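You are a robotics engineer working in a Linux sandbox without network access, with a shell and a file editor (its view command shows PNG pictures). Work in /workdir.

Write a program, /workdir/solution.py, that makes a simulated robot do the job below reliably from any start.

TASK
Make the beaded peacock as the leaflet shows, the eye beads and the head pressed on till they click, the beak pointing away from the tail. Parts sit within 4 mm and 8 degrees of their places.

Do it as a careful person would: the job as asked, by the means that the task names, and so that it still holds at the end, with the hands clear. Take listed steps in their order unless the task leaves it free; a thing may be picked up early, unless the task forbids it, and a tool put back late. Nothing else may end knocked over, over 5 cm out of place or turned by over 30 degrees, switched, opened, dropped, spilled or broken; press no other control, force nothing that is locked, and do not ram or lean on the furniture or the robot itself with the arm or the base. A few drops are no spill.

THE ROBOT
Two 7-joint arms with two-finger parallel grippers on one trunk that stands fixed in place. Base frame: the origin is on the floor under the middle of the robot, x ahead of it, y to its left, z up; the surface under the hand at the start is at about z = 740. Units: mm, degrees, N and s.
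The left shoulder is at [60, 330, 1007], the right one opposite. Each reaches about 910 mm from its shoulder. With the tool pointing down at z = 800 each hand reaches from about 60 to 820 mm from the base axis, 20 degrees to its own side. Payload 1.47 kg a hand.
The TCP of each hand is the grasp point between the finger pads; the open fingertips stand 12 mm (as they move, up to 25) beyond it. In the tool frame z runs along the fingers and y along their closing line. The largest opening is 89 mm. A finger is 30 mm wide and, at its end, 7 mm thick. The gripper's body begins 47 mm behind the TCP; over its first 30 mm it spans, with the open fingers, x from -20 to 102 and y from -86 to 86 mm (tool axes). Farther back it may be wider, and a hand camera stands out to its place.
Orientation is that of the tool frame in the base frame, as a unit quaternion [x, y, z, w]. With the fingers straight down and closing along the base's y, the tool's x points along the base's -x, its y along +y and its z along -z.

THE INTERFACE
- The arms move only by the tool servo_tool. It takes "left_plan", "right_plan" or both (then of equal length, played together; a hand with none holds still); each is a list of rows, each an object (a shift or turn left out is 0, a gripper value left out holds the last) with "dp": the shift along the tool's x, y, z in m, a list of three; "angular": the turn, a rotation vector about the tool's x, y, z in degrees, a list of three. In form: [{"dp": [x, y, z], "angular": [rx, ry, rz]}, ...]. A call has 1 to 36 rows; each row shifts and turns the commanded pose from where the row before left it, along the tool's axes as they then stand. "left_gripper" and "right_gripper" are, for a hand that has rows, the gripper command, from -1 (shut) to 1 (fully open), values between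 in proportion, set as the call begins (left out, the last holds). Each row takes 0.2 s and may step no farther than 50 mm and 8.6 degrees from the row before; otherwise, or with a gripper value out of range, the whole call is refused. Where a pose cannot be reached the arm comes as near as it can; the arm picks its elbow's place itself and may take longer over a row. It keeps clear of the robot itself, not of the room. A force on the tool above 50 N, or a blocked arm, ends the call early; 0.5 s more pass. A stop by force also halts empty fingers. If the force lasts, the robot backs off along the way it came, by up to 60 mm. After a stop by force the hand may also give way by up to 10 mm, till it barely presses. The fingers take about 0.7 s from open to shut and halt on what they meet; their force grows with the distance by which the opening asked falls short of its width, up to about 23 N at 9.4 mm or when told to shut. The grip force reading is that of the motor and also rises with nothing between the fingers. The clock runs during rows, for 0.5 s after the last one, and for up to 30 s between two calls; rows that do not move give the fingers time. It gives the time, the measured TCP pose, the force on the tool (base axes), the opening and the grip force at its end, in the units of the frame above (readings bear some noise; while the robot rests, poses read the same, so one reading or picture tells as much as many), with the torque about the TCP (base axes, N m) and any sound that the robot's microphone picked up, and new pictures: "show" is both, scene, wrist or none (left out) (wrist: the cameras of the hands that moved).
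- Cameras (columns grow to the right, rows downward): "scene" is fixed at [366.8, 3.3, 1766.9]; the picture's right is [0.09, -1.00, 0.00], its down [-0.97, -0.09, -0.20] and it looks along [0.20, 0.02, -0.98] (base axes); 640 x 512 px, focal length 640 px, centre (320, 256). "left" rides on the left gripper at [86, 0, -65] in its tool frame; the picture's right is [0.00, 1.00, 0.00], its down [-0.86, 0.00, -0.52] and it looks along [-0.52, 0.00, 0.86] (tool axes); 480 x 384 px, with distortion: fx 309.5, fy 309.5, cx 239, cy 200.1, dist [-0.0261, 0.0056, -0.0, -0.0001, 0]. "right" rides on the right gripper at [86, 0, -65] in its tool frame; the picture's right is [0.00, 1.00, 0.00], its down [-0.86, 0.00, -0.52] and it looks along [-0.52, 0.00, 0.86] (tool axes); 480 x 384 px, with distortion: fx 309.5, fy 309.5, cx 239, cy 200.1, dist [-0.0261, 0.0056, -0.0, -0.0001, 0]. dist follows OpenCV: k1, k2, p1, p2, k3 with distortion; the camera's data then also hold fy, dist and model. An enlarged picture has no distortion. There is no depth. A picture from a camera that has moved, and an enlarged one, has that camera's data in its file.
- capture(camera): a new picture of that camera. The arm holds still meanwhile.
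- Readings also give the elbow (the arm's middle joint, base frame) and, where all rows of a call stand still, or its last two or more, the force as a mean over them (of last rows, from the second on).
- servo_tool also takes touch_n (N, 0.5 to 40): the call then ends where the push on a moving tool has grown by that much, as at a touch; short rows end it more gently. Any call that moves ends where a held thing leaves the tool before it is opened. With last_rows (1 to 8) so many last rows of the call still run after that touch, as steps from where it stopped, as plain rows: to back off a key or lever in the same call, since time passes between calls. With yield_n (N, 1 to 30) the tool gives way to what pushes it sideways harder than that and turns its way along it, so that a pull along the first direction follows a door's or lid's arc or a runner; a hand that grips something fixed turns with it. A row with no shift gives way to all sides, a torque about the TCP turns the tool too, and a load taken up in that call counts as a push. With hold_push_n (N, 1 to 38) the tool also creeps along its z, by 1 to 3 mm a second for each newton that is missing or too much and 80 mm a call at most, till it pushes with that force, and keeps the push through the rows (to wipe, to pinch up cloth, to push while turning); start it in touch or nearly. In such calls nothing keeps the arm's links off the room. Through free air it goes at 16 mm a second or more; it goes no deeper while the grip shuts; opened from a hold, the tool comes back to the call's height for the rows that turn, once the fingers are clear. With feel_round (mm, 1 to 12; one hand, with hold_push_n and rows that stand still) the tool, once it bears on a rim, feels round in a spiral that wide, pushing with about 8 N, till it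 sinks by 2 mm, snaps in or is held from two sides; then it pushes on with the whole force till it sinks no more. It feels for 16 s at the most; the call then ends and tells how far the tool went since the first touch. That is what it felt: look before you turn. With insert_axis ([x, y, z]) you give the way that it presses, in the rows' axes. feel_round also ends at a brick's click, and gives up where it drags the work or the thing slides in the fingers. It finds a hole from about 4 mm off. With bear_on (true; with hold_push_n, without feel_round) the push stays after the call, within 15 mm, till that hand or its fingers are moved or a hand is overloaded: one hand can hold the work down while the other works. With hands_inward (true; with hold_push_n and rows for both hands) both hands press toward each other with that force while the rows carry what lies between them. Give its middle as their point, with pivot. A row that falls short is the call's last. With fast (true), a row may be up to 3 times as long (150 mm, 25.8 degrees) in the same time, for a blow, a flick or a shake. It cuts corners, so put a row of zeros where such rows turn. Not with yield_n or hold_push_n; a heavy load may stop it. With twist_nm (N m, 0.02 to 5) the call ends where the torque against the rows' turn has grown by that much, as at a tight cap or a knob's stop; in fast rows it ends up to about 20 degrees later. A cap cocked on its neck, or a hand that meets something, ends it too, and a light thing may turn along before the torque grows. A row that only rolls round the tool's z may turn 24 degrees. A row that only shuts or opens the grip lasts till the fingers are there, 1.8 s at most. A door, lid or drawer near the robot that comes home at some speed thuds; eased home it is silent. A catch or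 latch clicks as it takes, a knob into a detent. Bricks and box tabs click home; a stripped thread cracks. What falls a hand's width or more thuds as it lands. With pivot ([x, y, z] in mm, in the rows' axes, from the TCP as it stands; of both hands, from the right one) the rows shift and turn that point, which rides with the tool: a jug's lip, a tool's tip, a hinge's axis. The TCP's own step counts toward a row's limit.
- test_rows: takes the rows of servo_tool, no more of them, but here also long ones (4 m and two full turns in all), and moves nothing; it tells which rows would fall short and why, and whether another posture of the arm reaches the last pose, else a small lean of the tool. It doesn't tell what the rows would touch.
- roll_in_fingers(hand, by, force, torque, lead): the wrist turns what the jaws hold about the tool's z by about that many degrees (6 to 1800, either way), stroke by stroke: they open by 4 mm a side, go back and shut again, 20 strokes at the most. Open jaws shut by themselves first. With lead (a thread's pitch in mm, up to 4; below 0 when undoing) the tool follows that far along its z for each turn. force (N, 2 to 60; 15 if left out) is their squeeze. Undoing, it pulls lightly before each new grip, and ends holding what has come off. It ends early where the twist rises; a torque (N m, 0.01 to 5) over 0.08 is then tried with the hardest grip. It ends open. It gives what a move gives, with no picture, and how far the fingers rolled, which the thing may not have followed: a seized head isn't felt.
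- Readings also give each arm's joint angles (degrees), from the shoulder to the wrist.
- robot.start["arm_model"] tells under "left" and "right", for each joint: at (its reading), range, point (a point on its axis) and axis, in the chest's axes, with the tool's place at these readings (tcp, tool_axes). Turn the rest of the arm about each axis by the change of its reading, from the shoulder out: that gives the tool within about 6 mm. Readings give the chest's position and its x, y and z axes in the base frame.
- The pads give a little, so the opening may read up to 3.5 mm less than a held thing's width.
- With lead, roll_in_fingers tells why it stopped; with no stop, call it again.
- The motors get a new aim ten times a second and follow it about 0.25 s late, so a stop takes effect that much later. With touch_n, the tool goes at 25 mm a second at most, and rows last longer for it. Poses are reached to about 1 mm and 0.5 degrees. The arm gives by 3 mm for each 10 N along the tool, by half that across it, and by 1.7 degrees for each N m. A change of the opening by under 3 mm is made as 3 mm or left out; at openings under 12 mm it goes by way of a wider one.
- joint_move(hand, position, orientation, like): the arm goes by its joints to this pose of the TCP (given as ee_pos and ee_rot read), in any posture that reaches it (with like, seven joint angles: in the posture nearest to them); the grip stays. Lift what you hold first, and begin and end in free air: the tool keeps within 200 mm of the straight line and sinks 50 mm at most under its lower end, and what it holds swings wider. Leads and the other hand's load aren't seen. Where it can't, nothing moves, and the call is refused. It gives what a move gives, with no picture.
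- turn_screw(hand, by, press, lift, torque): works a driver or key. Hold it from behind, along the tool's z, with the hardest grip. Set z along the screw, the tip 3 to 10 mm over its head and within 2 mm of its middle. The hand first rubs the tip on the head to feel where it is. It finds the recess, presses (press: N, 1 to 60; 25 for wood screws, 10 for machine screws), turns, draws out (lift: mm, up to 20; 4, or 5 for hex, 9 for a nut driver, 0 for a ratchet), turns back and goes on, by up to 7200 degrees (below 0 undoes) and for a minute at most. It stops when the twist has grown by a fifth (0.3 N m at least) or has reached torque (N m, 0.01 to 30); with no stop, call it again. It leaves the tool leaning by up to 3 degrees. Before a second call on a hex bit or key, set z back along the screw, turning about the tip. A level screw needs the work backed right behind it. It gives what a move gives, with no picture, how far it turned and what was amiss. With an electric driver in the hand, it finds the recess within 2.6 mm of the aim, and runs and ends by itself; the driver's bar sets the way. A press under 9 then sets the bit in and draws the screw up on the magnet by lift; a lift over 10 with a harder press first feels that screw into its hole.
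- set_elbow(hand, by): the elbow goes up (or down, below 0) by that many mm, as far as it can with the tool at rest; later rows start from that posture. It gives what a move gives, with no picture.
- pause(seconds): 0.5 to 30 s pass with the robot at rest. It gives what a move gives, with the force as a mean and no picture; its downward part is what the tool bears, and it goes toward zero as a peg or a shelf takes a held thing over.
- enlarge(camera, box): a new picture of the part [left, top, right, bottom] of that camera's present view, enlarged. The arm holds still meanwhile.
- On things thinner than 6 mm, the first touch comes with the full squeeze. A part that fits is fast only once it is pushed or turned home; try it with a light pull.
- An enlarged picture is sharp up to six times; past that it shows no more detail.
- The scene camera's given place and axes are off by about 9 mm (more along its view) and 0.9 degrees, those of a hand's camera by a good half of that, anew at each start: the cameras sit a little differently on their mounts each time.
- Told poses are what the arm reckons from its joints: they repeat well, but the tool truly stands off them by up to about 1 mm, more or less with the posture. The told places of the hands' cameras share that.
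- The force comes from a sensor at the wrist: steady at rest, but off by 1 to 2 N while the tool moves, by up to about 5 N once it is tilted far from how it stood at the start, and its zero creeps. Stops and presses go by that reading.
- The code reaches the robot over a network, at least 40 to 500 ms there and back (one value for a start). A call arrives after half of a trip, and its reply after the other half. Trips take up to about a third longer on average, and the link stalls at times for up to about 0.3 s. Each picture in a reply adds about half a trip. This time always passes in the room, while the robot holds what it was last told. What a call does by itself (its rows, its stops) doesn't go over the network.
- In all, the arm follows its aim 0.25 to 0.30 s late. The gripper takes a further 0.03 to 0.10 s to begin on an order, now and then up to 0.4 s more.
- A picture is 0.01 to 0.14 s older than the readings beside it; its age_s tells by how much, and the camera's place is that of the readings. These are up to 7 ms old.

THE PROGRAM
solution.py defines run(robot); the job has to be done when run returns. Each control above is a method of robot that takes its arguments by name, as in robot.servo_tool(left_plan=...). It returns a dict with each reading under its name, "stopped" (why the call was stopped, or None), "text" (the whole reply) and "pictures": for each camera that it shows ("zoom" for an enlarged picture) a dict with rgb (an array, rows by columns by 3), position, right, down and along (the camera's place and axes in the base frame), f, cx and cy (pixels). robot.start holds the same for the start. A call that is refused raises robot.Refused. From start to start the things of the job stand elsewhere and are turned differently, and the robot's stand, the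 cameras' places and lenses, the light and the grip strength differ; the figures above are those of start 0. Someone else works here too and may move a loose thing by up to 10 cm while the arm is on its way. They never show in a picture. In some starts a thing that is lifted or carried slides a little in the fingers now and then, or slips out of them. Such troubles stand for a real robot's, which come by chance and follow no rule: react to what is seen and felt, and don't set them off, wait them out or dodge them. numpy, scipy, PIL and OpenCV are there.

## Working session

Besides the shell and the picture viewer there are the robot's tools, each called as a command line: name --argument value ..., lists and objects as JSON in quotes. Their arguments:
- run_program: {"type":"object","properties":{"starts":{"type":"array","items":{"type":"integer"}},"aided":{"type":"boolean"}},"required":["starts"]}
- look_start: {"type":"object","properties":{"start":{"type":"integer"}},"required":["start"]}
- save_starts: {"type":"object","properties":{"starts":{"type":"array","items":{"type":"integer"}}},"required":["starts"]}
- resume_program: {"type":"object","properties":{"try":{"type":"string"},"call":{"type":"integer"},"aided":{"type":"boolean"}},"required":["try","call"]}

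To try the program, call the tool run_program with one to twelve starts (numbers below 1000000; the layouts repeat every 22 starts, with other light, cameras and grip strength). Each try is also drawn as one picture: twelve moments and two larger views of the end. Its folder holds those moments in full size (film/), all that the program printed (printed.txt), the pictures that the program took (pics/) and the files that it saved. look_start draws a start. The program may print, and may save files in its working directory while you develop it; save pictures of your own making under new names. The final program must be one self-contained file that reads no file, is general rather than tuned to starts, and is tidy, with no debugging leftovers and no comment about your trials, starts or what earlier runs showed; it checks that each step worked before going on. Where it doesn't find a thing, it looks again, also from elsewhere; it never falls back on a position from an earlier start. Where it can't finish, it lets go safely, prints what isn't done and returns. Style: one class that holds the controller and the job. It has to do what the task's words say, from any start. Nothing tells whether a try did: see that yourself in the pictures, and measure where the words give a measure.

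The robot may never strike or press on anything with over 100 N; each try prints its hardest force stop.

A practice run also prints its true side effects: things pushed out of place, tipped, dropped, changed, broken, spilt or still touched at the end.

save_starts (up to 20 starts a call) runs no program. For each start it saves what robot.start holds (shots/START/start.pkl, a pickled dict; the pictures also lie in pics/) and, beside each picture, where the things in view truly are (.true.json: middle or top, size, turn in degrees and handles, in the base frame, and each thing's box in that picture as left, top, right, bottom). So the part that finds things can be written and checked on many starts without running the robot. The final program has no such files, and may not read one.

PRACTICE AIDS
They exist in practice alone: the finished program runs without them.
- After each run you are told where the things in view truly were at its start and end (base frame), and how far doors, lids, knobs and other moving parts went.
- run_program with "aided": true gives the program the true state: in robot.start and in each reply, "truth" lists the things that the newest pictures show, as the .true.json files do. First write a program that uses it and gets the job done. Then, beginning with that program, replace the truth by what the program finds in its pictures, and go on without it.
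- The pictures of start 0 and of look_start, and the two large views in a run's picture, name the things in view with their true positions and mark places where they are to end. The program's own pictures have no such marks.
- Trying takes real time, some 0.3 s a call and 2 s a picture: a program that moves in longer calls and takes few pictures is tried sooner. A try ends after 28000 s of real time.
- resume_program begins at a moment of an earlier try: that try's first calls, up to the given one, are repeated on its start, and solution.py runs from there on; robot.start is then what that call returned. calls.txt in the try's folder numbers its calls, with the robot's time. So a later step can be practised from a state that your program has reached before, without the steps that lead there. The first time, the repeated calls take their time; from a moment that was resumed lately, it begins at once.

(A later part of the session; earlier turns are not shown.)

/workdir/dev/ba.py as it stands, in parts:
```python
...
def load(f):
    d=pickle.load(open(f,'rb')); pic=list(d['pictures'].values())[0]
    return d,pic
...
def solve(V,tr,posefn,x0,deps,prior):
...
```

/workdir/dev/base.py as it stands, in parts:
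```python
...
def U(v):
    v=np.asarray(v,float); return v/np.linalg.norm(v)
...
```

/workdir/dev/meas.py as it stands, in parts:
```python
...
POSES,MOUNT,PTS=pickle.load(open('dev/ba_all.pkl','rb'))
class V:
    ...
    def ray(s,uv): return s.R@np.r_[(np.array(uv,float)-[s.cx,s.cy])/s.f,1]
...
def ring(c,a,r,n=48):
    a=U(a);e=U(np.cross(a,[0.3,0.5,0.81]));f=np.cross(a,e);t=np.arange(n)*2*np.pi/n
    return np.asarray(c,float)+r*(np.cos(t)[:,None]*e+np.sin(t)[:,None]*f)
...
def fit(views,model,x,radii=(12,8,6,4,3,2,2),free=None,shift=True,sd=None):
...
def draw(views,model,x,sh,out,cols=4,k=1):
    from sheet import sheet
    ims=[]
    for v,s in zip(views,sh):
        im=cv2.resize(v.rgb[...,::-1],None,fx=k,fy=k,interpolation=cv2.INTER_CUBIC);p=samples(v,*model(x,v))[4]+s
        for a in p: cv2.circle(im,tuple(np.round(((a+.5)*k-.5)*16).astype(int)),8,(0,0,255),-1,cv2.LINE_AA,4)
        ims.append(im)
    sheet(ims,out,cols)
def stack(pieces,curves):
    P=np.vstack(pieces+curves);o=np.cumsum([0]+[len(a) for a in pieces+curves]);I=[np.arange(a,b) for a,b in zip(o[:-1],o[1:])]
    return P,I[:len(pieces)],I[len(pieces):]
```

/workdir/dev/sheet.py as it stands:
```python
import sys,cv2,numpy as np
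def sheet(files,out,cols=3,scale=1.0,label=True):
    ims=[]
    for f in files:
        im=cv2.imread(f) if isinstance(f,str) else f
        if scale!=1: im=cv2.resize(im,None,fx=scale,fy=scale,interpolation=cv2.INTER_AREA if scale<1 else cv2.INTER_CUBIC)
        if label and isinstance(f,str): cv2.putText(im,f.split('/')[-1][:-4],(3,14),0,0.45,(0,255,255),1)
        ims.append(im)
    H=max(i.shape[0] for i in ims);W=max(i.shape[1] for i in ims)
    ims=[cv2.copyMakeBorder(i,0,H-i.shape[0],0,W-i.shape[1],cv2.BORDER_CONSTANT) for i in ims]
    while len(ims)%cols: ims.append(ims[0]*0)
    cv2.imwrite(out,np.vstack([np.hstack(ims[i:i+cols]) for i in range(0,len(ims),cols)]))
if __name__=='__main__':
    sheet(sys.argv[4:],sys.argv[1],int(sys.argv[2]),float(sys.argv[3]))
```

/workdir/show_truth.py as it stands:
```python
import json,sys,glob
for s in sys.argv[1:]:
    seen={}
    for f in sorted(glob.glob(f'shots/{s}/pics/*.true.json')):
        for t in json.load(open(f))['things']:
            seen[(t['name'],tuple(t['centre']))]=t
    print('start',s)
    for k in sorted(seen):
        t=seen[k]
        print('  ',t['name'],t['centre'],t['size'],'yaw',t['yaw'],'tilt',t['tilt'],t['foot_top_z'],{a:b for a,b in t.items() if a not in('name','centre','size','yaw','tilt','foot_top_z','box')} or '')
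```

View /workdir/v/a.png

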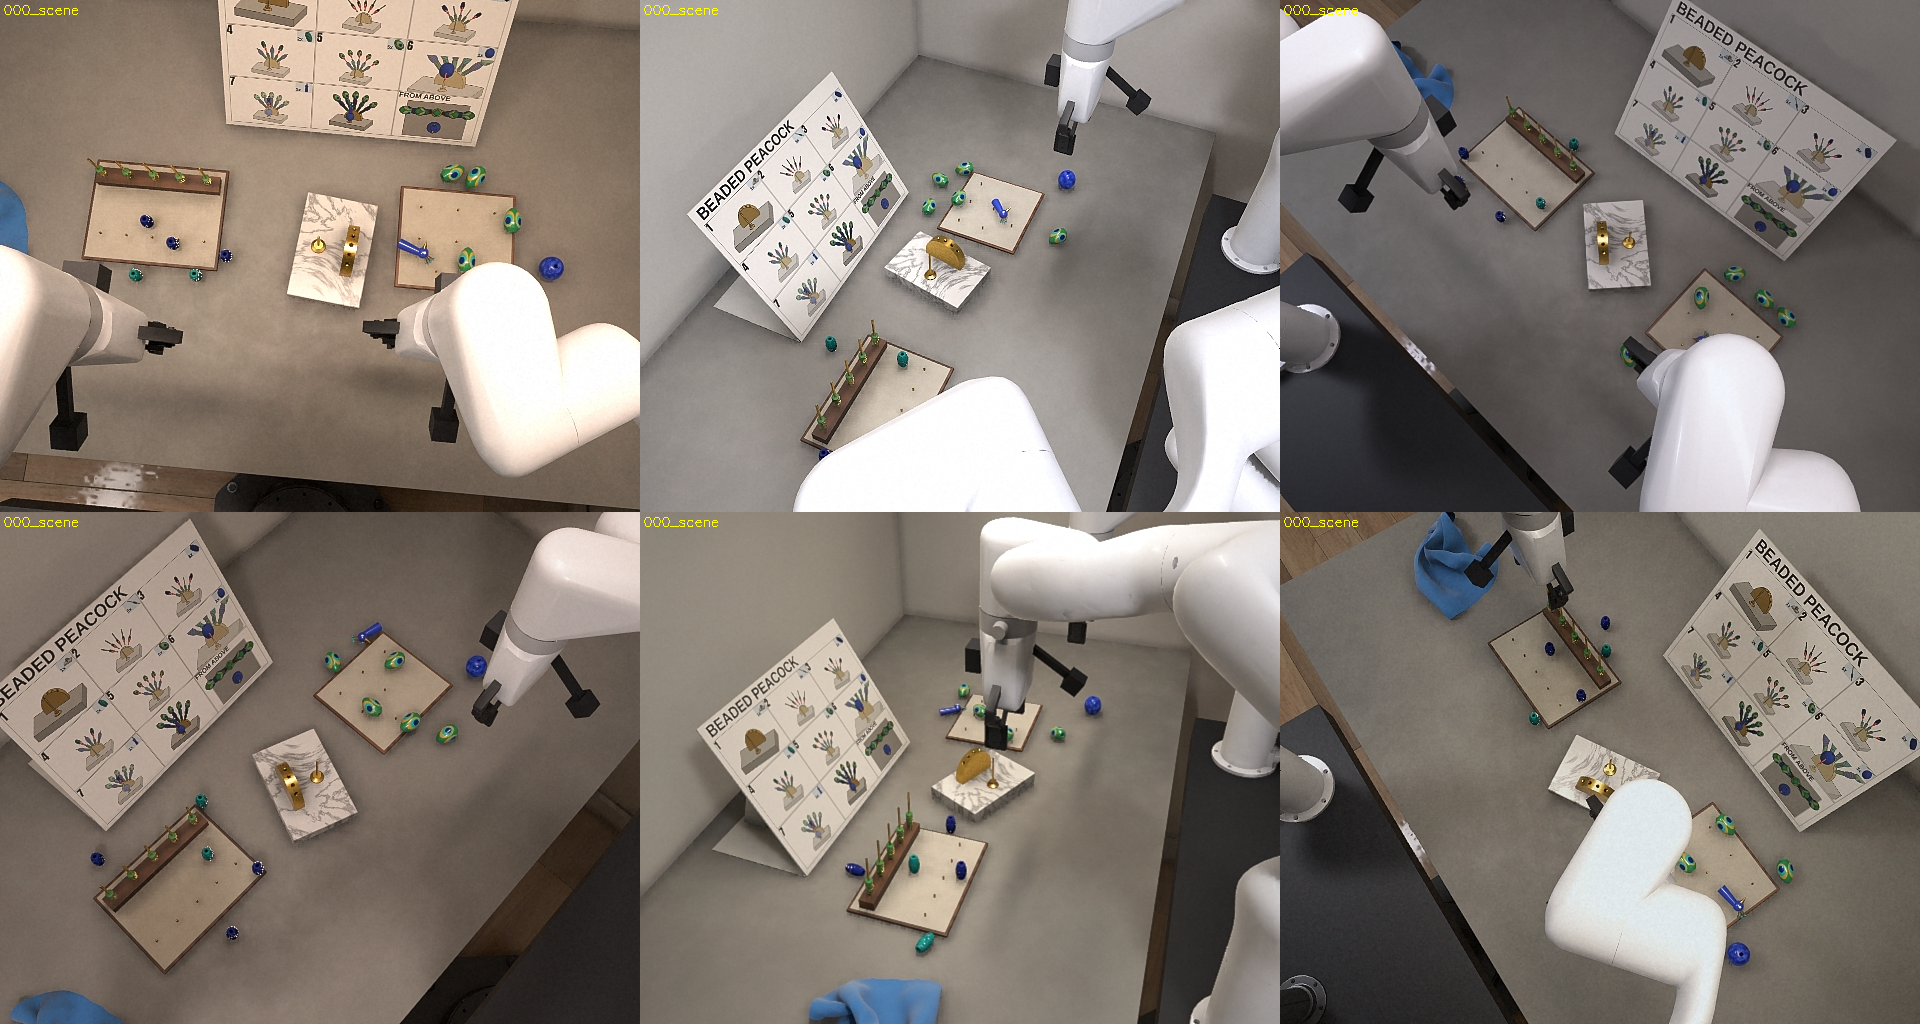

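```bash
cd /workdir; R=runs/005_start4; python3 dev/sheet.py v/a.png 4 1.0 $R/e{0,1,2,3,4,5,7,8}z1_zoom.png $R/e{0,3}z2_zoom.png $R/e{0,4}z0_zoom.png; cat dev/meas.py; cat dev/m3.py | head -60
```

```text
import sys,glob,pickle; sys.path.insert(0,'dev')
from ba import *
POSES,MOUNT,PTS=pickle.load(open('dev/ba_all.pkl','rb'))
class V:
    def __init__(s,f):
        s.name=f; d,p=load(f); s.p=p; s.c,s.R=POSES[f]; s.f,s.cx,s.cy=p['f'],p['cx'],p['cy']; s.rgb=p['rgb']
        s.img=cv2.GaussianBlur(s.rgb.astype(np.float32),(0,0),0.7)
    def proj(s,P):
        q=(np.asarray(P,float)-s.c)@s.R; return q[...,:2]/q[...,2:]*s.f+[s.cx,s.cy]
    def ray(s,uv): return s.R@np.r_[(np.array(uv,float)-[s.cx,s.cy])/s.f,1]
    def rect(s,o,ex,ey,xr,yr,k=8):
        X,Y=np.meshgrid(np.arange(xr[0],xr[1],1/k),np.arange(yr[1],yr[0],-1/k))
        uv=s.proj(np.array(o)+X[...,None]*np.array(ex)+Y[...,None]*np.array(ey)).astype(np.float32)
        return cv2.remap(s.rgb,uv[...,0],uv[...,1],cv2.INTER_CUBIC)[...,::-1].copy()
def ring(c,a,r,n=48):
    a=U(a);e=U(np.cross(a,[0.3,0.5,0.81]));f=np.cross(a,e);t=np.arange(n)*2*np.pi/n
    return np.asarray(c,float)+r*(np.cos(t)[:,None]*e+np.sin(t)[:,None]*f)
def samples(v,P,pieces,curves,step=5):
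    uv=v.proj(P);out=[];hulls=[]
    for idx in pieces:
        h=cv2.convexHull(uv[idx].astype(np.float32),returnPoints=False)[:,0];hulls.append(idx[h])
    for k,h in enumerate(hulls+[c for c in curves]):
        i,j=h,np.roll(h,-1);L=np.linalg.norm(uv[j]-uv[i],axis=1);cum=np.r_[0,np.cumsum(L)]
        s=np.arange(step/2,cum[-1],step);e=np.searchsorted(cum,s,side='right')-1;t=(s-cum[e])/L[e]
        d=(uv[j]-uv[i])[e]/L[e,None];n=np.c_[d[:,1],-d[:,0]];p=uv[i[e]]*(1-t[:,None])+uv[j[e]]*t[:,None]
        ok=np.ones(len(s),bool)
        if k<len(hulls):
            for m,g in enumerate(hulls):
                if m!=k and (np.linalg.norm(P[g].mean(0)-v.c)<np.linalg.norm(P[h].mean(0)-v.c) or ALLIN):
                    poly=uv[g].astype(np.float32); ok&=np.array([cv2.pointPolygonTest(poly,(float(a),float(b)),True)<-1.5 for a,b in p])
        ok&=(p>6).all(1)&(p<np.array(v.rgb.shape[1::-1])-6).all(1)
        out.append((i[e][ok],j[e][ok],t[ok],n[ok],p[ok]))
    return [np.concatenate(a) for a in zip(*out)]
ALLIN=True
def edges(v,p,n,r):
    s=np.arange(-r-1,r+1.01,0.5);q=(p[:,None]+s[None,:,None]*n[:,None]).astype(np.float32)
    c=cv2.remap(v.img,q[...,0],q[...,1],cv2.INTER_CUBIC,borderMode=cv2.BORDER_REPLICATE)
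    g=np.linalg.norm(c[:,2:]-c[:,:-2],axis=2);s=s[1:-1]
    k=np.argmax((g*np.exp(-0.5*(s/r)**2))[:,1:-1],1)+1;i=np.arange(len(p));a,b,c_=g[i,k-1],g[i,k],g[i,k+1]
    return s[k]+0.5*np.clip(0.5*(a-c_)/np.minimum(a-2*b+c_,-1e-6),-1,1),(b>5)&(b>=a)&(b>=c_)
def fit(views,model,x,radii=(12,8,6,4,3,2,2),free=None,shift=True,sd=None):
    x=np.array(x,float);n=len(x);free=list(range(n)) if free is None else free;sh=np.zeros((len(views),2));x0=x.copy()
    for r in radii:
        S=[]
        for k,v in enumerate(views):
            P,pieces,curves=model(x,v);i,j,t,nn,p=samples(v,P,pieces,curves);o,ok=edges(v,p+sh[k],nn,r)
            S.append((i[ok],j[ok],t[ok,None],nn[ok],(p+sh[k]+o[:,None]*nn)[ok]))
        def res(x):
            return np.concatenate([((lambda uv:(uv[i]*(1-t)+uv[j]*t-q)*nn)(v.proj(model(x,v)[0]))).sum(1) for v,(i,j,t,nn,q) in zip(views,S)])
        Js=np.zeros((sum(len(s[0]) for s in S),2*len(views)));a=0
        for k,s in enumerate(S): Js[a:a+len(s[0]),2*k:2*k+2]=s[3];a+=len(s[0])
        r0=res(x);J=np.column_stack([(res(x+1e-3*np.eye(n)[k])-r0)/1e-3 for k in free]+[Js]);d=np.zeros(J.shape[1]);r0=r0+Js@sh.ravel()
        pr=np.r_[np.full(len(free),0.3) if sd is None else 1/np.array(sd)[free]**2,np.full(2*len(views),0.5 if shift else 1e6)]
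        for it in range(8):
            e=r0+J@d;w=1/(1+(e/max(0.4,r/5))**2)**2 if it else np.ones(len(e))
            d=-np.linalg.solve(J.T@(w[:,None]*J)+np.diag(pr),J.T@(w*r0)+pr*np.r_[(x-x0)[free]*0.05,sh.ravel()])
        x[free]+=d[:len(free)];sh+=d[len(free):].reshape(-1,2)
    print('med',np.median(abs(e)).round(2),'n',len(e),'shift',abs(sh).max().round(1))
    return x,sh
def draw(views,model,x,sh,out,cols=4,k=1):
    from sheet import sheet
    ims=[]
    for v,s in zip(views,sh):
        im=cv2.resize(v.rgb[...,::-1],None,fx=k,fy=k,interpolation=cv2.INTER_CUBIC);p=samples(v,*model(x,v))[4]+s
        for a in p: cv2.circle(im,tuple(np.round(((a+.5)*k-.5)*16).astype(int)),8,(0,0,255),-1,cv2.LINE_AA,4)
        ims.append(im)
    sheet(ims,out,cols)
def stack(pieces,curves):
    P=np.vstack(pieces+curves);o=np.cumsum([0]+[len(a) for a in pieces+curves]);I=[np.arange(a,b) for a,b in zip(o[:-1],o[1:])]
    return P,I[:len(pieces)],I[len(pieces):]
import sys; sys.path.insert(0,'dev')
from meas import *
from sheet import sheet
def rev(prof,n=32): return np.vstack([ring([0,0,h],[0,0,1],r,n) for h,r in prof])
def put(P,x):
    R=Rot.from_euler('ZYZ',[x[3],x[4],x[5]],degrees=True).as_matrix();return P@R.T+x[:3],R
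ims=[]
def flat(v,x,xr,yr,k):
    _,R=put(np.zeros((1,3)),x);a=R[:,2];e=U(np.cross(a,v.c-x[:3]));return v.rect(x[:3],e,a,xr,yr,k)
# silk
hs=np.array([17,12,7,2]);
def silk(x,v):
    L=x[6];r=x[7:11];h=np.r_[L,hs[1:]]
    prof=list(zip(-h,r))+list(zip(h,r));P,p,c=stack([rev(prof)],[ring([0,0,L],[0,0,1],r[0]),ring([0,0,L],[0,0,1],x[11]),ring([0,0,L-x[13]],[0,0,1],x[12])])
    return put(P,x)[0],p,c
vs=[V(f'runs/006_start4/{n}.pkl') for n in('q0z2','q2z2','s0z0','s1z0')]
x,sh=fit(vs,silk,[533,140,757,0,0,0,17,6,7.8,8.8,9.2,3.8,2.5,1.2],free=[0,1,2]+list(range(6,14)));print('silk',x);draw(vs,silk,x,sh,'v/t1.png')
vs=[V(f'runs/006_start4/{n}.pkl') for n in('q0z1','q1z1','q3z1')]
x,sh=fit(vs,silk,[590,264,766,0,0,0,*x[6:]],free=[0,1,2]+list(range(6,14)));print('silk',x)
# quill
def quill(x,v):
    top,rw,rt,tl,c0,c1,rc,bv=x[6:]
    P,p,c=stack([rev([(top,rt),(top-tl,rw),(c1+3,rw)],16),rev([(c0,rc-bv),(c0+bv,rc),(c1-bv,rc),(c1,rc-bv)])],[])
    R=Rot.from_rotvec(np.radians([x[3],x[4],0])).as_matrix();return P@R.T+x[:3],p,c
vs=[V(f'runs/006_start4/q{n}z0.pkl') for n in range(4)]
x,sh=fit(vs,quill,[682,181,799,2,0,0,50,2,1,2,-29,-5,5.7,1],free=[0,1,3,4]+list(range(6,14)));print('quill',x);draw(vs,quill,x,sh,'v/t2.png')
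# eye
he=np.array([-14,-9,-4,0,4,9,14,17.5])
def eye(x,v):
    prof=[(x[6],x[7])]+list(zip(he,x[8:16]))+[(x[16],x[17])];P,p,c=stack([rev(prof)],[])
    Q,R=put(P,x)
    if -R[:,2]@U(v.c-x[:3])>0.25: P,p,c=stack([rev(prof)],[ring([0,0,x[6]],[0,0,1],x[7]),ring([0,0,x[6]],[0,0,1],x[18])])
    return put(P,x)[0],p,c
vs=[V(f'runs/005_start4/e{n}z0.pkl') for n in range(9)]
x0=[581,-299,762,149,92,0,-20.5,7,11,12.6,13.4,13.5,13,11.6,8.6,6,20.5,2,2.6]
x,sh=fit(vs,eye,x0,free=[0,1,2,3,4],radii=(20,12,8,5));x,sh=fit(vs,eye,x,free=[0,1,2,3,4]+list(range(7,19)));print('eye',x);draw(vs[1:],eye,x,sh[1:],'v/t3.png')
pickle.dump((x,sh),open('dev/eyefit.pkl','wb'))
a,b,c=[cv2.imread(f'v/t{i}.png') for i in(1,2,3)];cv2.imwrite('v/a.png',np.vstack([a,b,c]))
```

View /workdir/v/a.png

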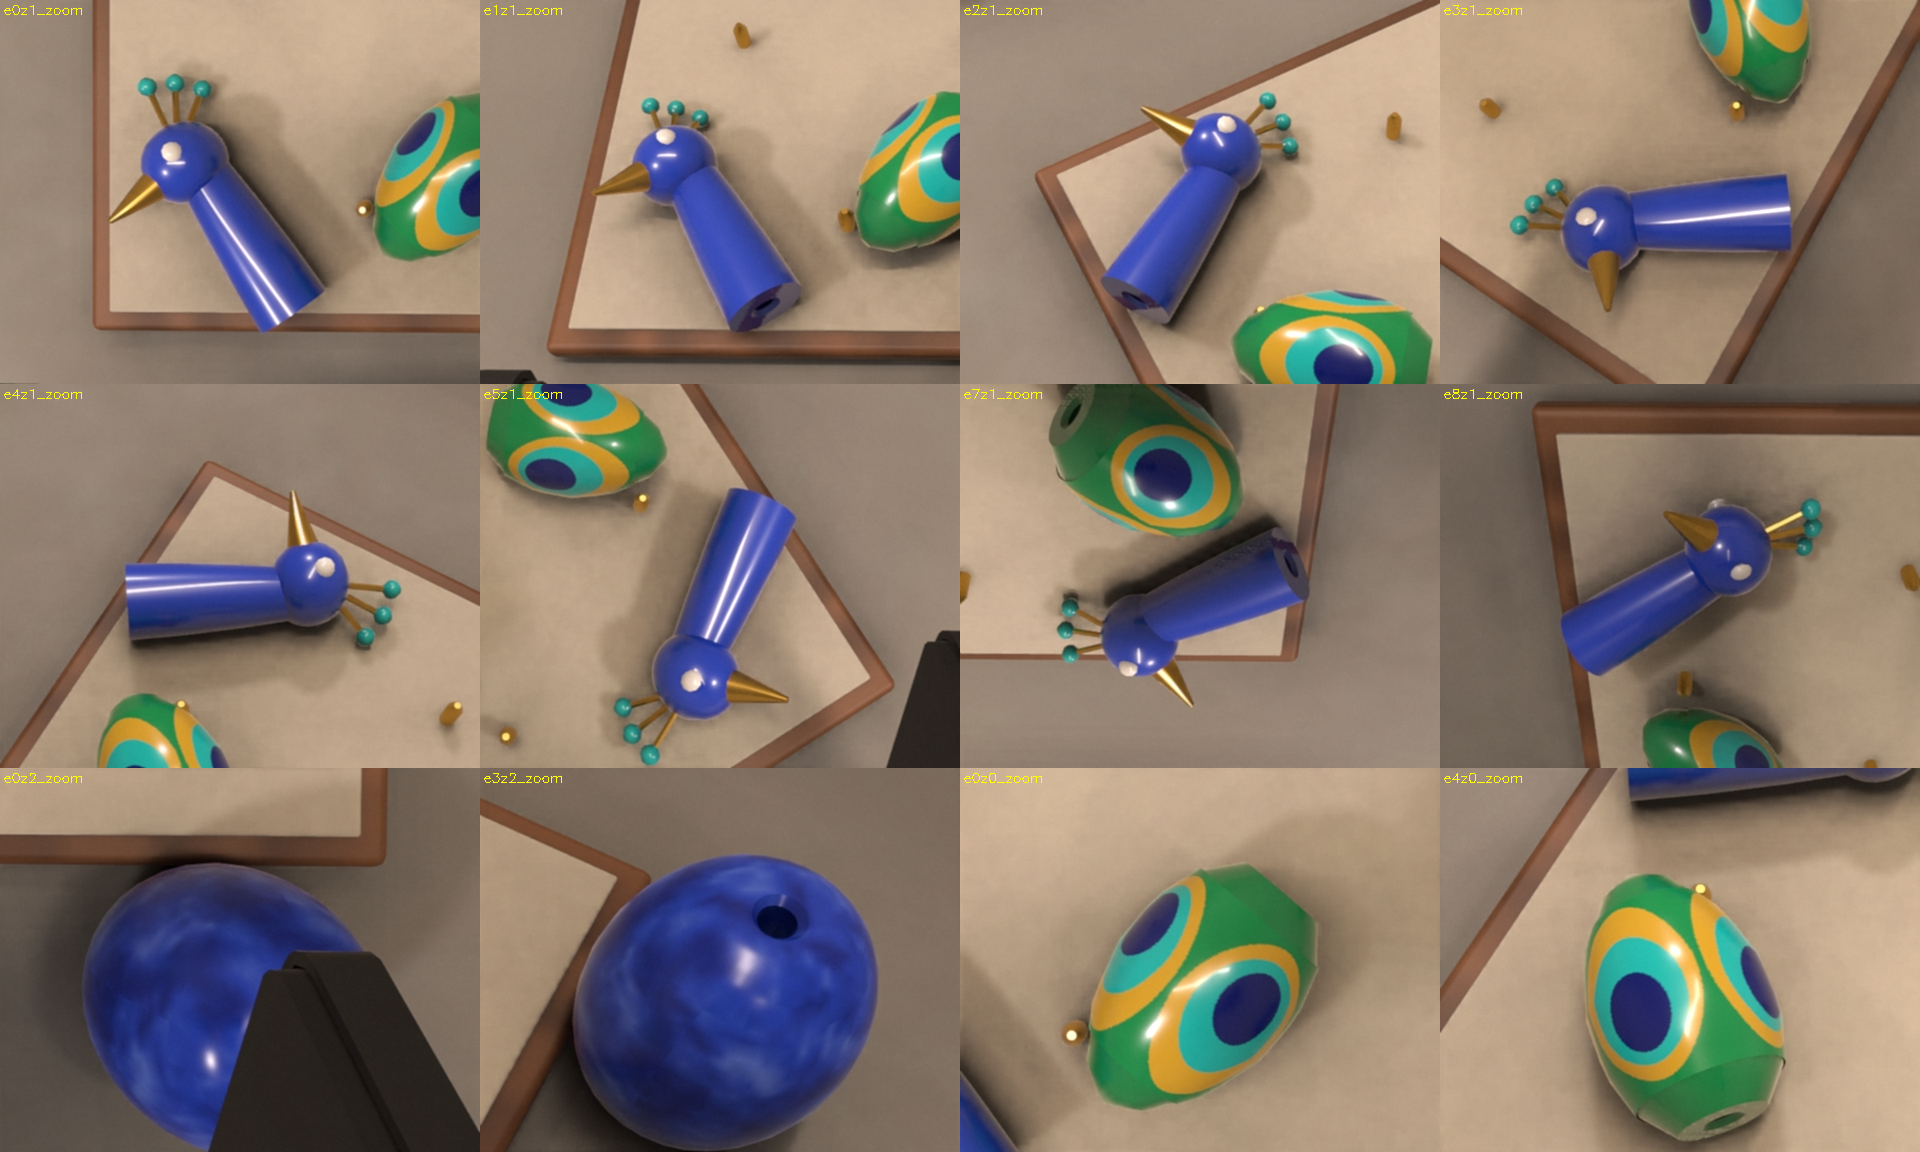

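```bash
cd /workdir; cat > dev/m4.py <<'E'
import sys; sys.path.insert(0,'dev')
from meas import *
from sheet import sheet
np.set_printoptions(precision=2,suppress=True,linewidth=200)
def rev(prof,n=32): return np.vstack([ring([0,0,h],[0,0,1],r,n) for h,r in prof])
def ball(c,r):
    return np.vstack([ring(np.array(c)+[0,0,r*np.sin(t)],[0,0,1],r*np.cos(t),24) for t in np.radians(np.arange(-82.5,90,15))])
def put(P,x):
    R=Rot.from_euler('ZYZ',[x[3],x[4],x[5]],degrees=True).as_matrix();return P@R.T+x[:3],R
names=[f'runs/005_start4/e{n}z1.pkl' for n in (0,1,2,3,4,5,7,8)]
vs=[V(n) for n in names]
def tri(obs):
    A=np.zeros((3,3));b=np.zeros(3)
    for k,uv in obs:
        d=U(vs[k].ray(uv));M=np.eye(3)-np.outer(d,d);A+=M;b+=M@vs[k].c
    return np.linalg.solve(A,b)
ballc=tri([(0,(184,162)),(1,(194,164)),(2,(261,152)),(3,(161,228)),(4,(311,199)),(5,(215,292))])
beak=tri([(0,(110,221)),(1,(113,195)),(2,(182,108)),(3,(168,310)),(4,(293,107)),(5,(308,315))])
foot=tri([(0,(294,311)),(1,(286,304)),(2,(174,298)),(3,(349,212)),(4,(129,217)),(5,(283,118))])
cr=[tri([(0,a),(3,b),(4,c),(5,d)]) for a,b,c,d in [((147,87),(79,225),(392,205),(170,371)),((175,83),(93,203),(383,231),(152,349)),((202,89),(114,187),(365,252),(143,323))]]
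eye=tri([(0,(171,152)),(3,(146,216)),(4,(325,183)),(5,(211,295))])
z=U(ballc-foot);x_=U((beak-ballc)-z*((beak-ballc)@z));R=np.column_stack([x_,np.cross(z,x_),z])
for n,p in [('ball',ballc),('beak',beak),('eye',eye)]+[('cr',c) for c in cr]: print(n,(p-foot)@R)
print(foot,R)
e=Rot.from_matrix(R).as_euler('ZYZ',degrees=True)
loc=lambda p:(p-foot)@R
def head(x,v):
    r0,r1,bx,bz,br,kx,kz,kr,k0z,cr_=x[6:16]
    d=U([kx-bx,0,kz-k0z])
    pcs=[rev([(0,r0),(36,r1)]),ball([bx,0,bz],br),np.vstack([ring([bx+9,0,k0z],d,kr,16),ring([kx,0,kz],d,0.4,16)])]+[ball([x[16+2*i],0,x[17+2*i]],cr_) for i in range(3)]
    Q,R=put(np.zeros((1,3)),x);cv=[]
    if -R[:,2]@U(v.c-x[:3])>0.25: cv=[ring([0,0,0],[0,0,1],r0),ring([0,0,0],[0,0,1],x[22])]
    P,p,c=stack(pcs,cv);return put(P,x)[0],p,c
x0=np.r_[foot,e,8.5,6,0,loc(ballc)[2],9,loc(beak)[[0,2]],3,loc(ballc)[2]-1,2,np.ravel([loc(c)[[0,2]] for c in cr]),2.8]
x,sh=fit(vs,head,x0,radii=(6,4,3,2,2,2));print(x);draw(vs,head,x,sh,'v/t1.png')
pickle.dump((x,sh),open('dev/headfit.pkl','wb'))
hb=np.array([19,16,12,7,2.5])
def body(x,v):
    h=np.r_[x[6],hb];r=x[7:13];prof=list(zip(-h,r))+list(zip(h,r))
    P,p,c=stack([rev(prof)],[ring([0,0,x[13]],[0,0,1],x[14]),ring([0,0,x[15]],[0,0,1],x[16])]);return put(P,x)[0],p,c
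vs=[V(f'runs/005_start4/e{n}z2.pkl') for n in range(1,9) if f'runs/005_start4/e{n}z2.pkl' in POSES]
import json
t=[t for t in json.load(open(glob.glob('shots/4/pics/*scene.true.json')[0]))['things'] if 'lapis' in t['name']] if 0 else None
def cen(v):
    m=(v.rgb[...,2].astype(int)-v.rgb[...,0]>30);return np.argwhere(m).mean(0)[::-1]
c=tri([(k,cen(v)) for k,v in enumerate(vs)]);print(c)
x0=np.r_[c,0,0,0,21,4,8.5,12.5,15.6,18,18.9,21,3.8,19.5,2.5]
x,sh=fit(vs,body,x0,free=[0,1,2],radii=(20,12,8,5));x,sh=fit(vs,body,x,free=[0,1,2]+list(range(6,17)));print(x);draw(vs,body,x,sh,'v/t2.png')
a,b=[cv2.imread(f'v/t{i}.png') for i in(1,2)];cv2.imwrite('v/a.png',np.vstack([a,b]))
E
python3 dev/m4.py; python3 show_truth.py 4 | head -30
```

```text
ball [ 0.    0.   41.46]
beak [20.18 -0.   38.75]
eye [ 3.32  8.67 43.09]
cr [-2.97 -0.08 59.99]
cr [-8.6   0.15 57.62]
cr [-13.03  -0.22  53.45]
[ 551.63 -265.23  757.87] [[-0.52  0.29  0.81]
 [ 0.7  -0.4   0.59]
 [ 0.49  0.87  0.  ]]
med 0.31 n 1010 shift 2.3
[ 551.64 -264.86  756.39   33.4    89.57  121.45    8.68    6.3     1.87   40.64    9.25   22.77   37.63    3.43   39.84    1.99   -0.09   59.75   -5.84   57.79  -10.51   53.92    3.4 ]
[ 528.76 -375.05  765.44]
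med 1.07 n 1346 shift 4.1
med 0.3 n 1261 shift 4.4
[ 528.51 -376.24  760.41    0.      0.      0.     21.      4.     10.94   13.77   16.31   18.16   18.89   21.18    3.57   20.12    2.53]
start 4
   eye bead [581.0, -299.0, 762.0] [27.0, 27.0, 41.0] yaw 59.0 tilt 92 [745.0, 779.0] 
   eye bead [702.0, -358.0, 762.0] [27.0, 27.0, 41.0] yaw 9.0 tilt 92 [745.0, 779.0] 
   eye bead [740.0, -261.0, 753.0] [27.0, 27.0, 41.0] yaw -128.0 tilt 90 [740.0, 767.0] 
   eye bead [749.0, -353.0, 753.0] [27.0, 27.0, 41.0] yaw -84.0 tilt 90 [740.0, 767.0] 
   lapis body bead [529.0, -376.0, 761.0] [38.0, 38.0, 42.0] yaw -147.0 tilt 0 [740.0, 782.0] 
   large navy silk bead [590.0, 264.0, 766.0] [19.0, 19.0, 34.0] yaw 90.0 tilt 0 [749.0, 783.0] 
   large navy silk bead [750.0, 254.0, 757.0] [19.0, 19.0, 34.0] yaw -38.0 tilt 0 [740.0, 774.0] 
   large navy silk bead [765.0, 127.0, 757.0] [19.0, 19.0, 34.0] yaw -65.0 tilt 0 [740.0, 774.0] 
   large teal silk bead [533.0, 140.0, 757.0] [19.0, 19.0, 34.0] yaw -40.0 tilt 0 [740.0, 774.0] 
   large teal silk bead [711.0, 59.0, 757.0] [19.0, 19.0, 34.0] yaw -35.0 tilt 0 [740.0, 774.0] 
   peacock plinth [593.0, -47.0, 785.0] [170.0, 116.0, 90.0] yaw -90.0 tilt 0 [740.0, 830.0] 
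   quill [682.0, 97.0, 799.0] [12.0, 12.0, 100.0] yaw 90.0 tilt 2 [749.0, 849.0] 
   quill [682.0, 139.0, 799.0] [12.0, 12.0, 100.0] yaw 90.0 tilt 2 [749.0, 849.0] 
   quill [682.0, 181.0, 799.0] [12.0, 12.0, 100.0] yaw 90.0 tilt 2 [749.0, 849.0] 
   quill [682.0, 223.0, 799.0] [12.0, 12.0, 100.0] yaw 90.0 tilt 2 [749.0, 849.0] 
   quill [682.0, 265.0, 799.0] [12.0, 12.0, 100.0] yaw 90.0 tilt 2 [749.0, 849.0] 
```

View /workdir/v/a.png

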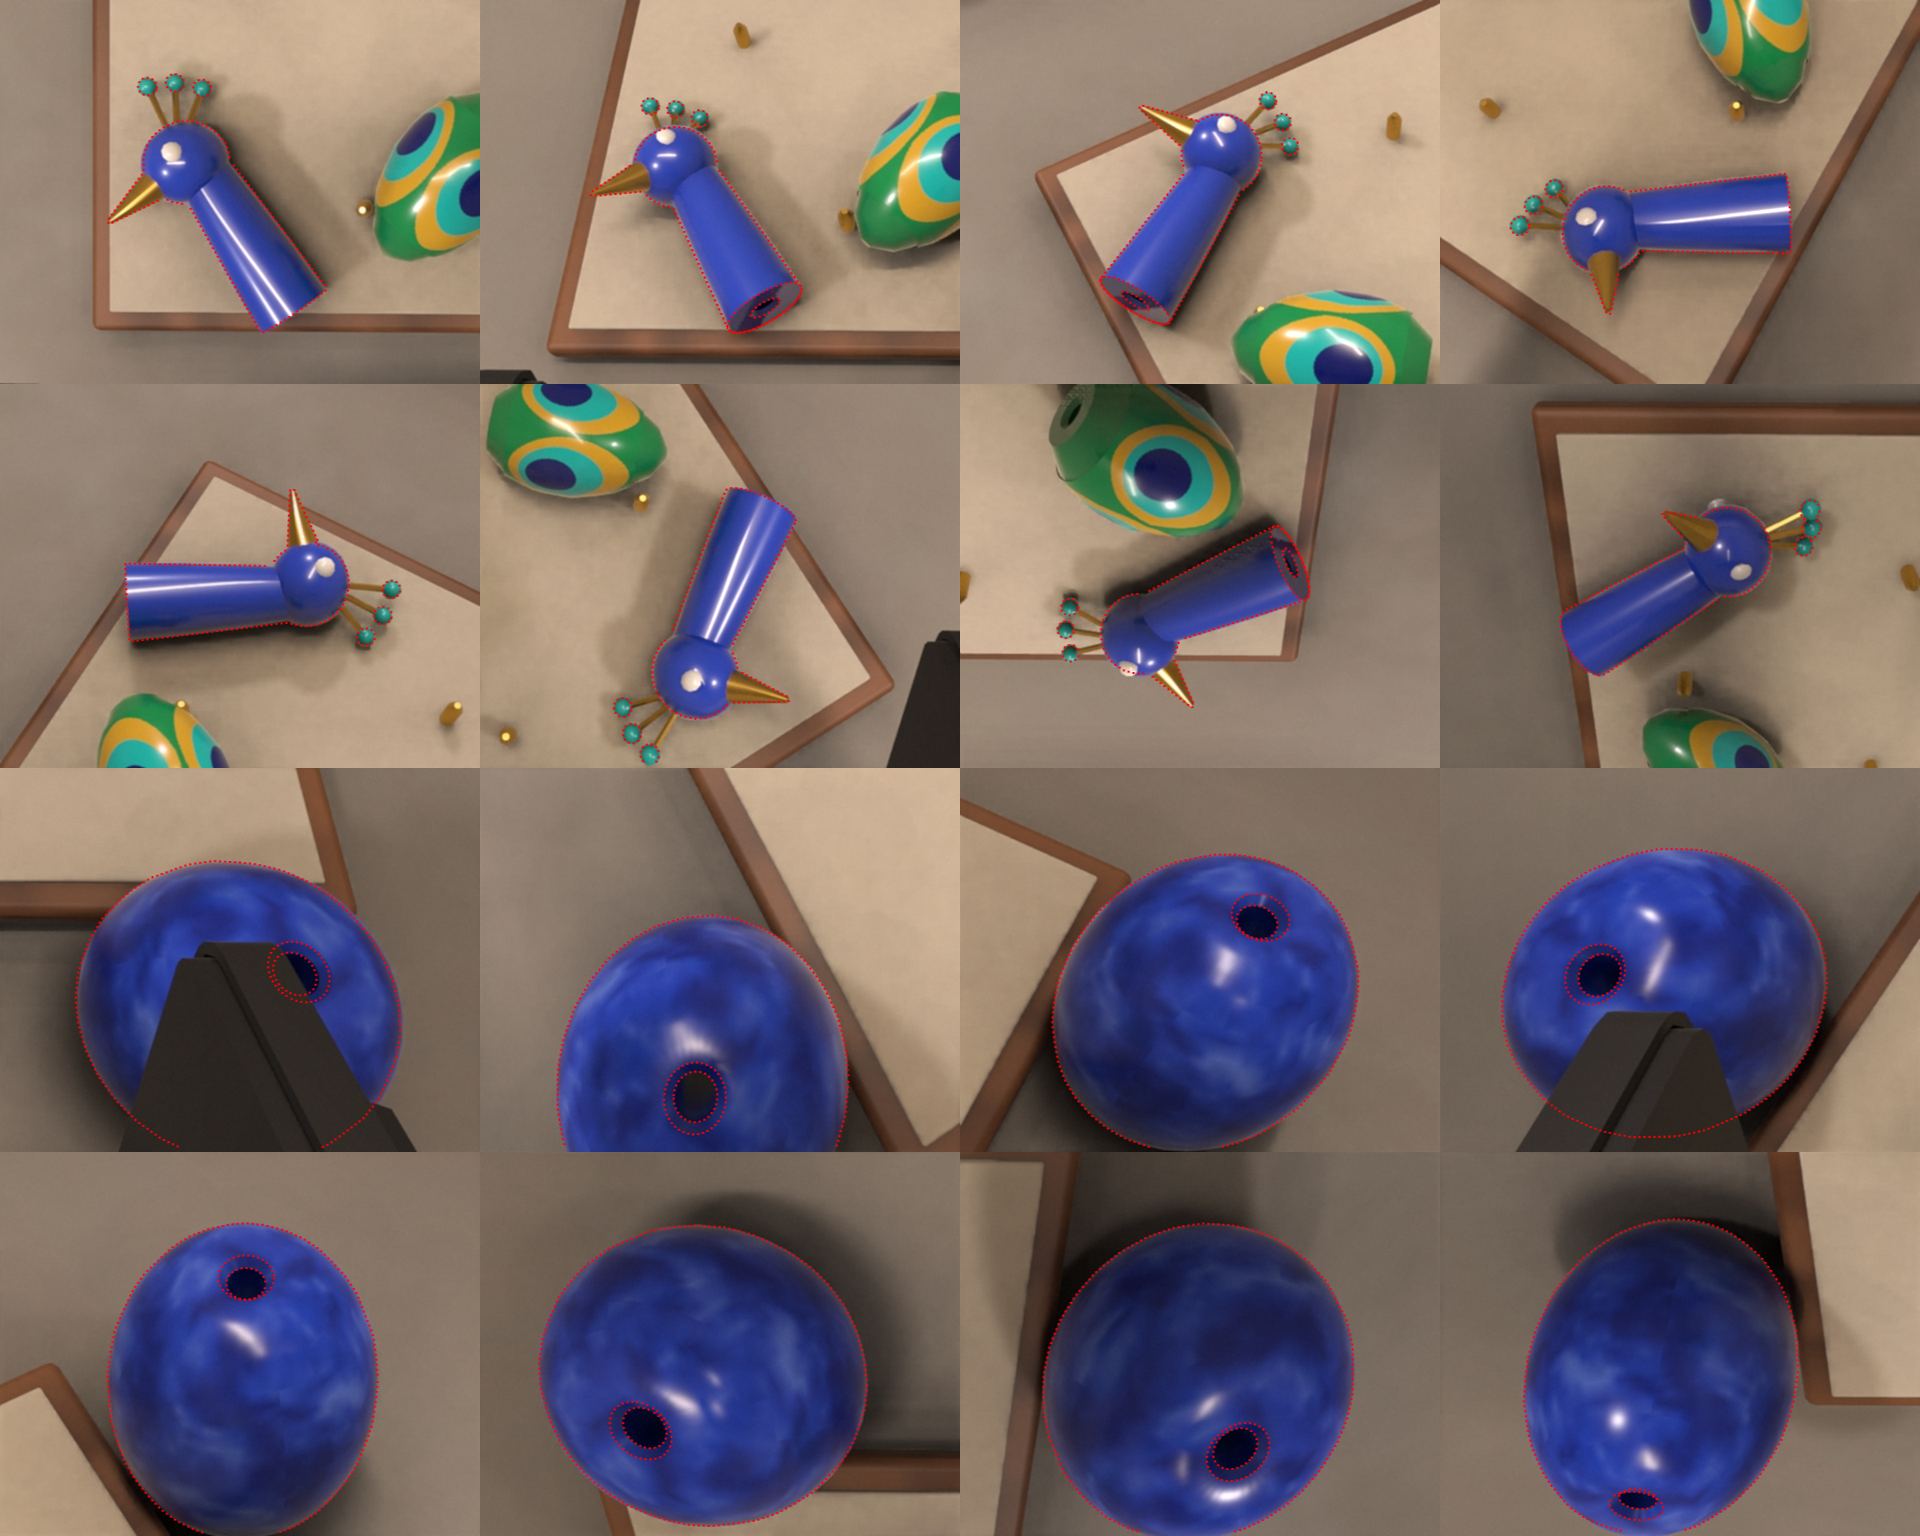

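```bash
cd /workdir
cat show_truth.py; python3 - <<'E'
import json,glob
for i in range(22):
    T={}
    for f in glob.glob(f'shots/{i}/pics/*.true.json'):
        d=json.load(open(f)); d=d if isinstance(d,list) else d.get('things',d)
        for t in d: T[(t['name'],tuple(t['centre']))]=t
    p=[t for t in T.values() if 'plinth' in t['name']][0]
    q=sorted([t['centre'] for t in T.values() if t['name']=='quill'],key=lambda c:c[1])
    print(i,p['centre'][:2],'front az',(p['yaw']-90+180)%360-180,'quills',q[0][:2],q[-1][:2],set(t['name'] for t in T.values())-{'quill','eye bead','lapis body bead','large navy silk bead','large teal silk bead','peacock plinth'})
E
```

```text
import json,sys,glob
for s in sys.argv[1:]:
    seen={}
    for f in sorted(glob.glob(f'shots/{s}/pics/*.true.json')):
        for t in json.load(open(f))['things']:
            seen[(t['name'],tuple(t['centre']))]=t
    print('start',s)
    for k in sorted(seen):
        t=seen[k]
        print('  ',t['name'],t['centre'],t['size'],'yaw',t['yaw'],'tilt',t['tilt'],t['foot_top_z'],{a:b for a,b in t.items() if a not in('name','centre','size','yaw','tilt','foot_top_z','box')} or '')
0 [594.0, -12.0] front az 84.0 quills [682.0, 197.0] [682.0, 365.0] set()
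1 [616.0, -7.0] front az -154.0 quills [682.0, 147.0] [681.0, 315.0] set()
2 [551.0, -46.0] front az 128.0 quills [632.0, 147.0] [631.0, 315.0] set()
3 [604.0, 23.0] front az -111.0 quills [682.0, 197.0] [681.0, 365.0] set()
4 [593.0, -47.0] front az -180.0 quills [682.0, 97.0] [682.0, 265.0] set()
5 [600.0, -5.0] front az -79.0 quills [682.0, 197.0] [682.0, 365.0] set()
6 [630.0, -71.0] front az -87.0 quills [682.0, 147.0] [681.0, 315.0] set()
7 [611.0, -7.0] front az 80.0 quills [632.0, 197.0] [631.0, 365.0] set()
8 [690.0, 1.0] front az 79.0 quills [732.0, 147.0] [731.0, 315.0] set()
9 [657.0, -17.0] front az 80.0 quills [682.0, 147.0] [681.0, 315.0] set()
10 [537.0, -74.0] front az 154.0 quills [619.0, 100.0] [619.0, 268.0] set()
11 [573.0, 50.0] front az 29.0 quills [632.0, 197.0] [631.0, 365.0] set()
12 [699.0, -31.0] front az -99.0 quills [732.0, 147.0] [731.0, 315.0] set()
13 [580.0, 35.0] front az -43.0 quills [632.0, 197.0] [631.0, 365.0] set()
14 [631.0, 22.0] front az 162.0 quills [732.0, 197.0] [731.0, 365.0] set()
15 [650.0, 135.0] front az -167.0 quills [681.0, 297.0] [681.0, 465.0] set()
16 [581.0, -101.0] front az -90.0 quills [682.0, 97.0] [682.0, 265.0] set()
17 [637.0, -10.0] front az 88.0 quills [732.0, 197.0] [732.0, 365.0] set()
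18 [633.0, 10.0] front az -172.0 quills [682.0, 147.0] [682.0, 315.0] set()
19 [521.0, 24.0] front az 29.0 quills [632.0, 197.0] [631.0, 365.0] set()
20 [610.0, 43.0] front az -35.0 quills [682.0, 197.0] [681.0, 365.0] set()
21 [637.0, 141.0] front az -111.0 quills [738.0, 301.0] [751.0, 469.0] set()
```

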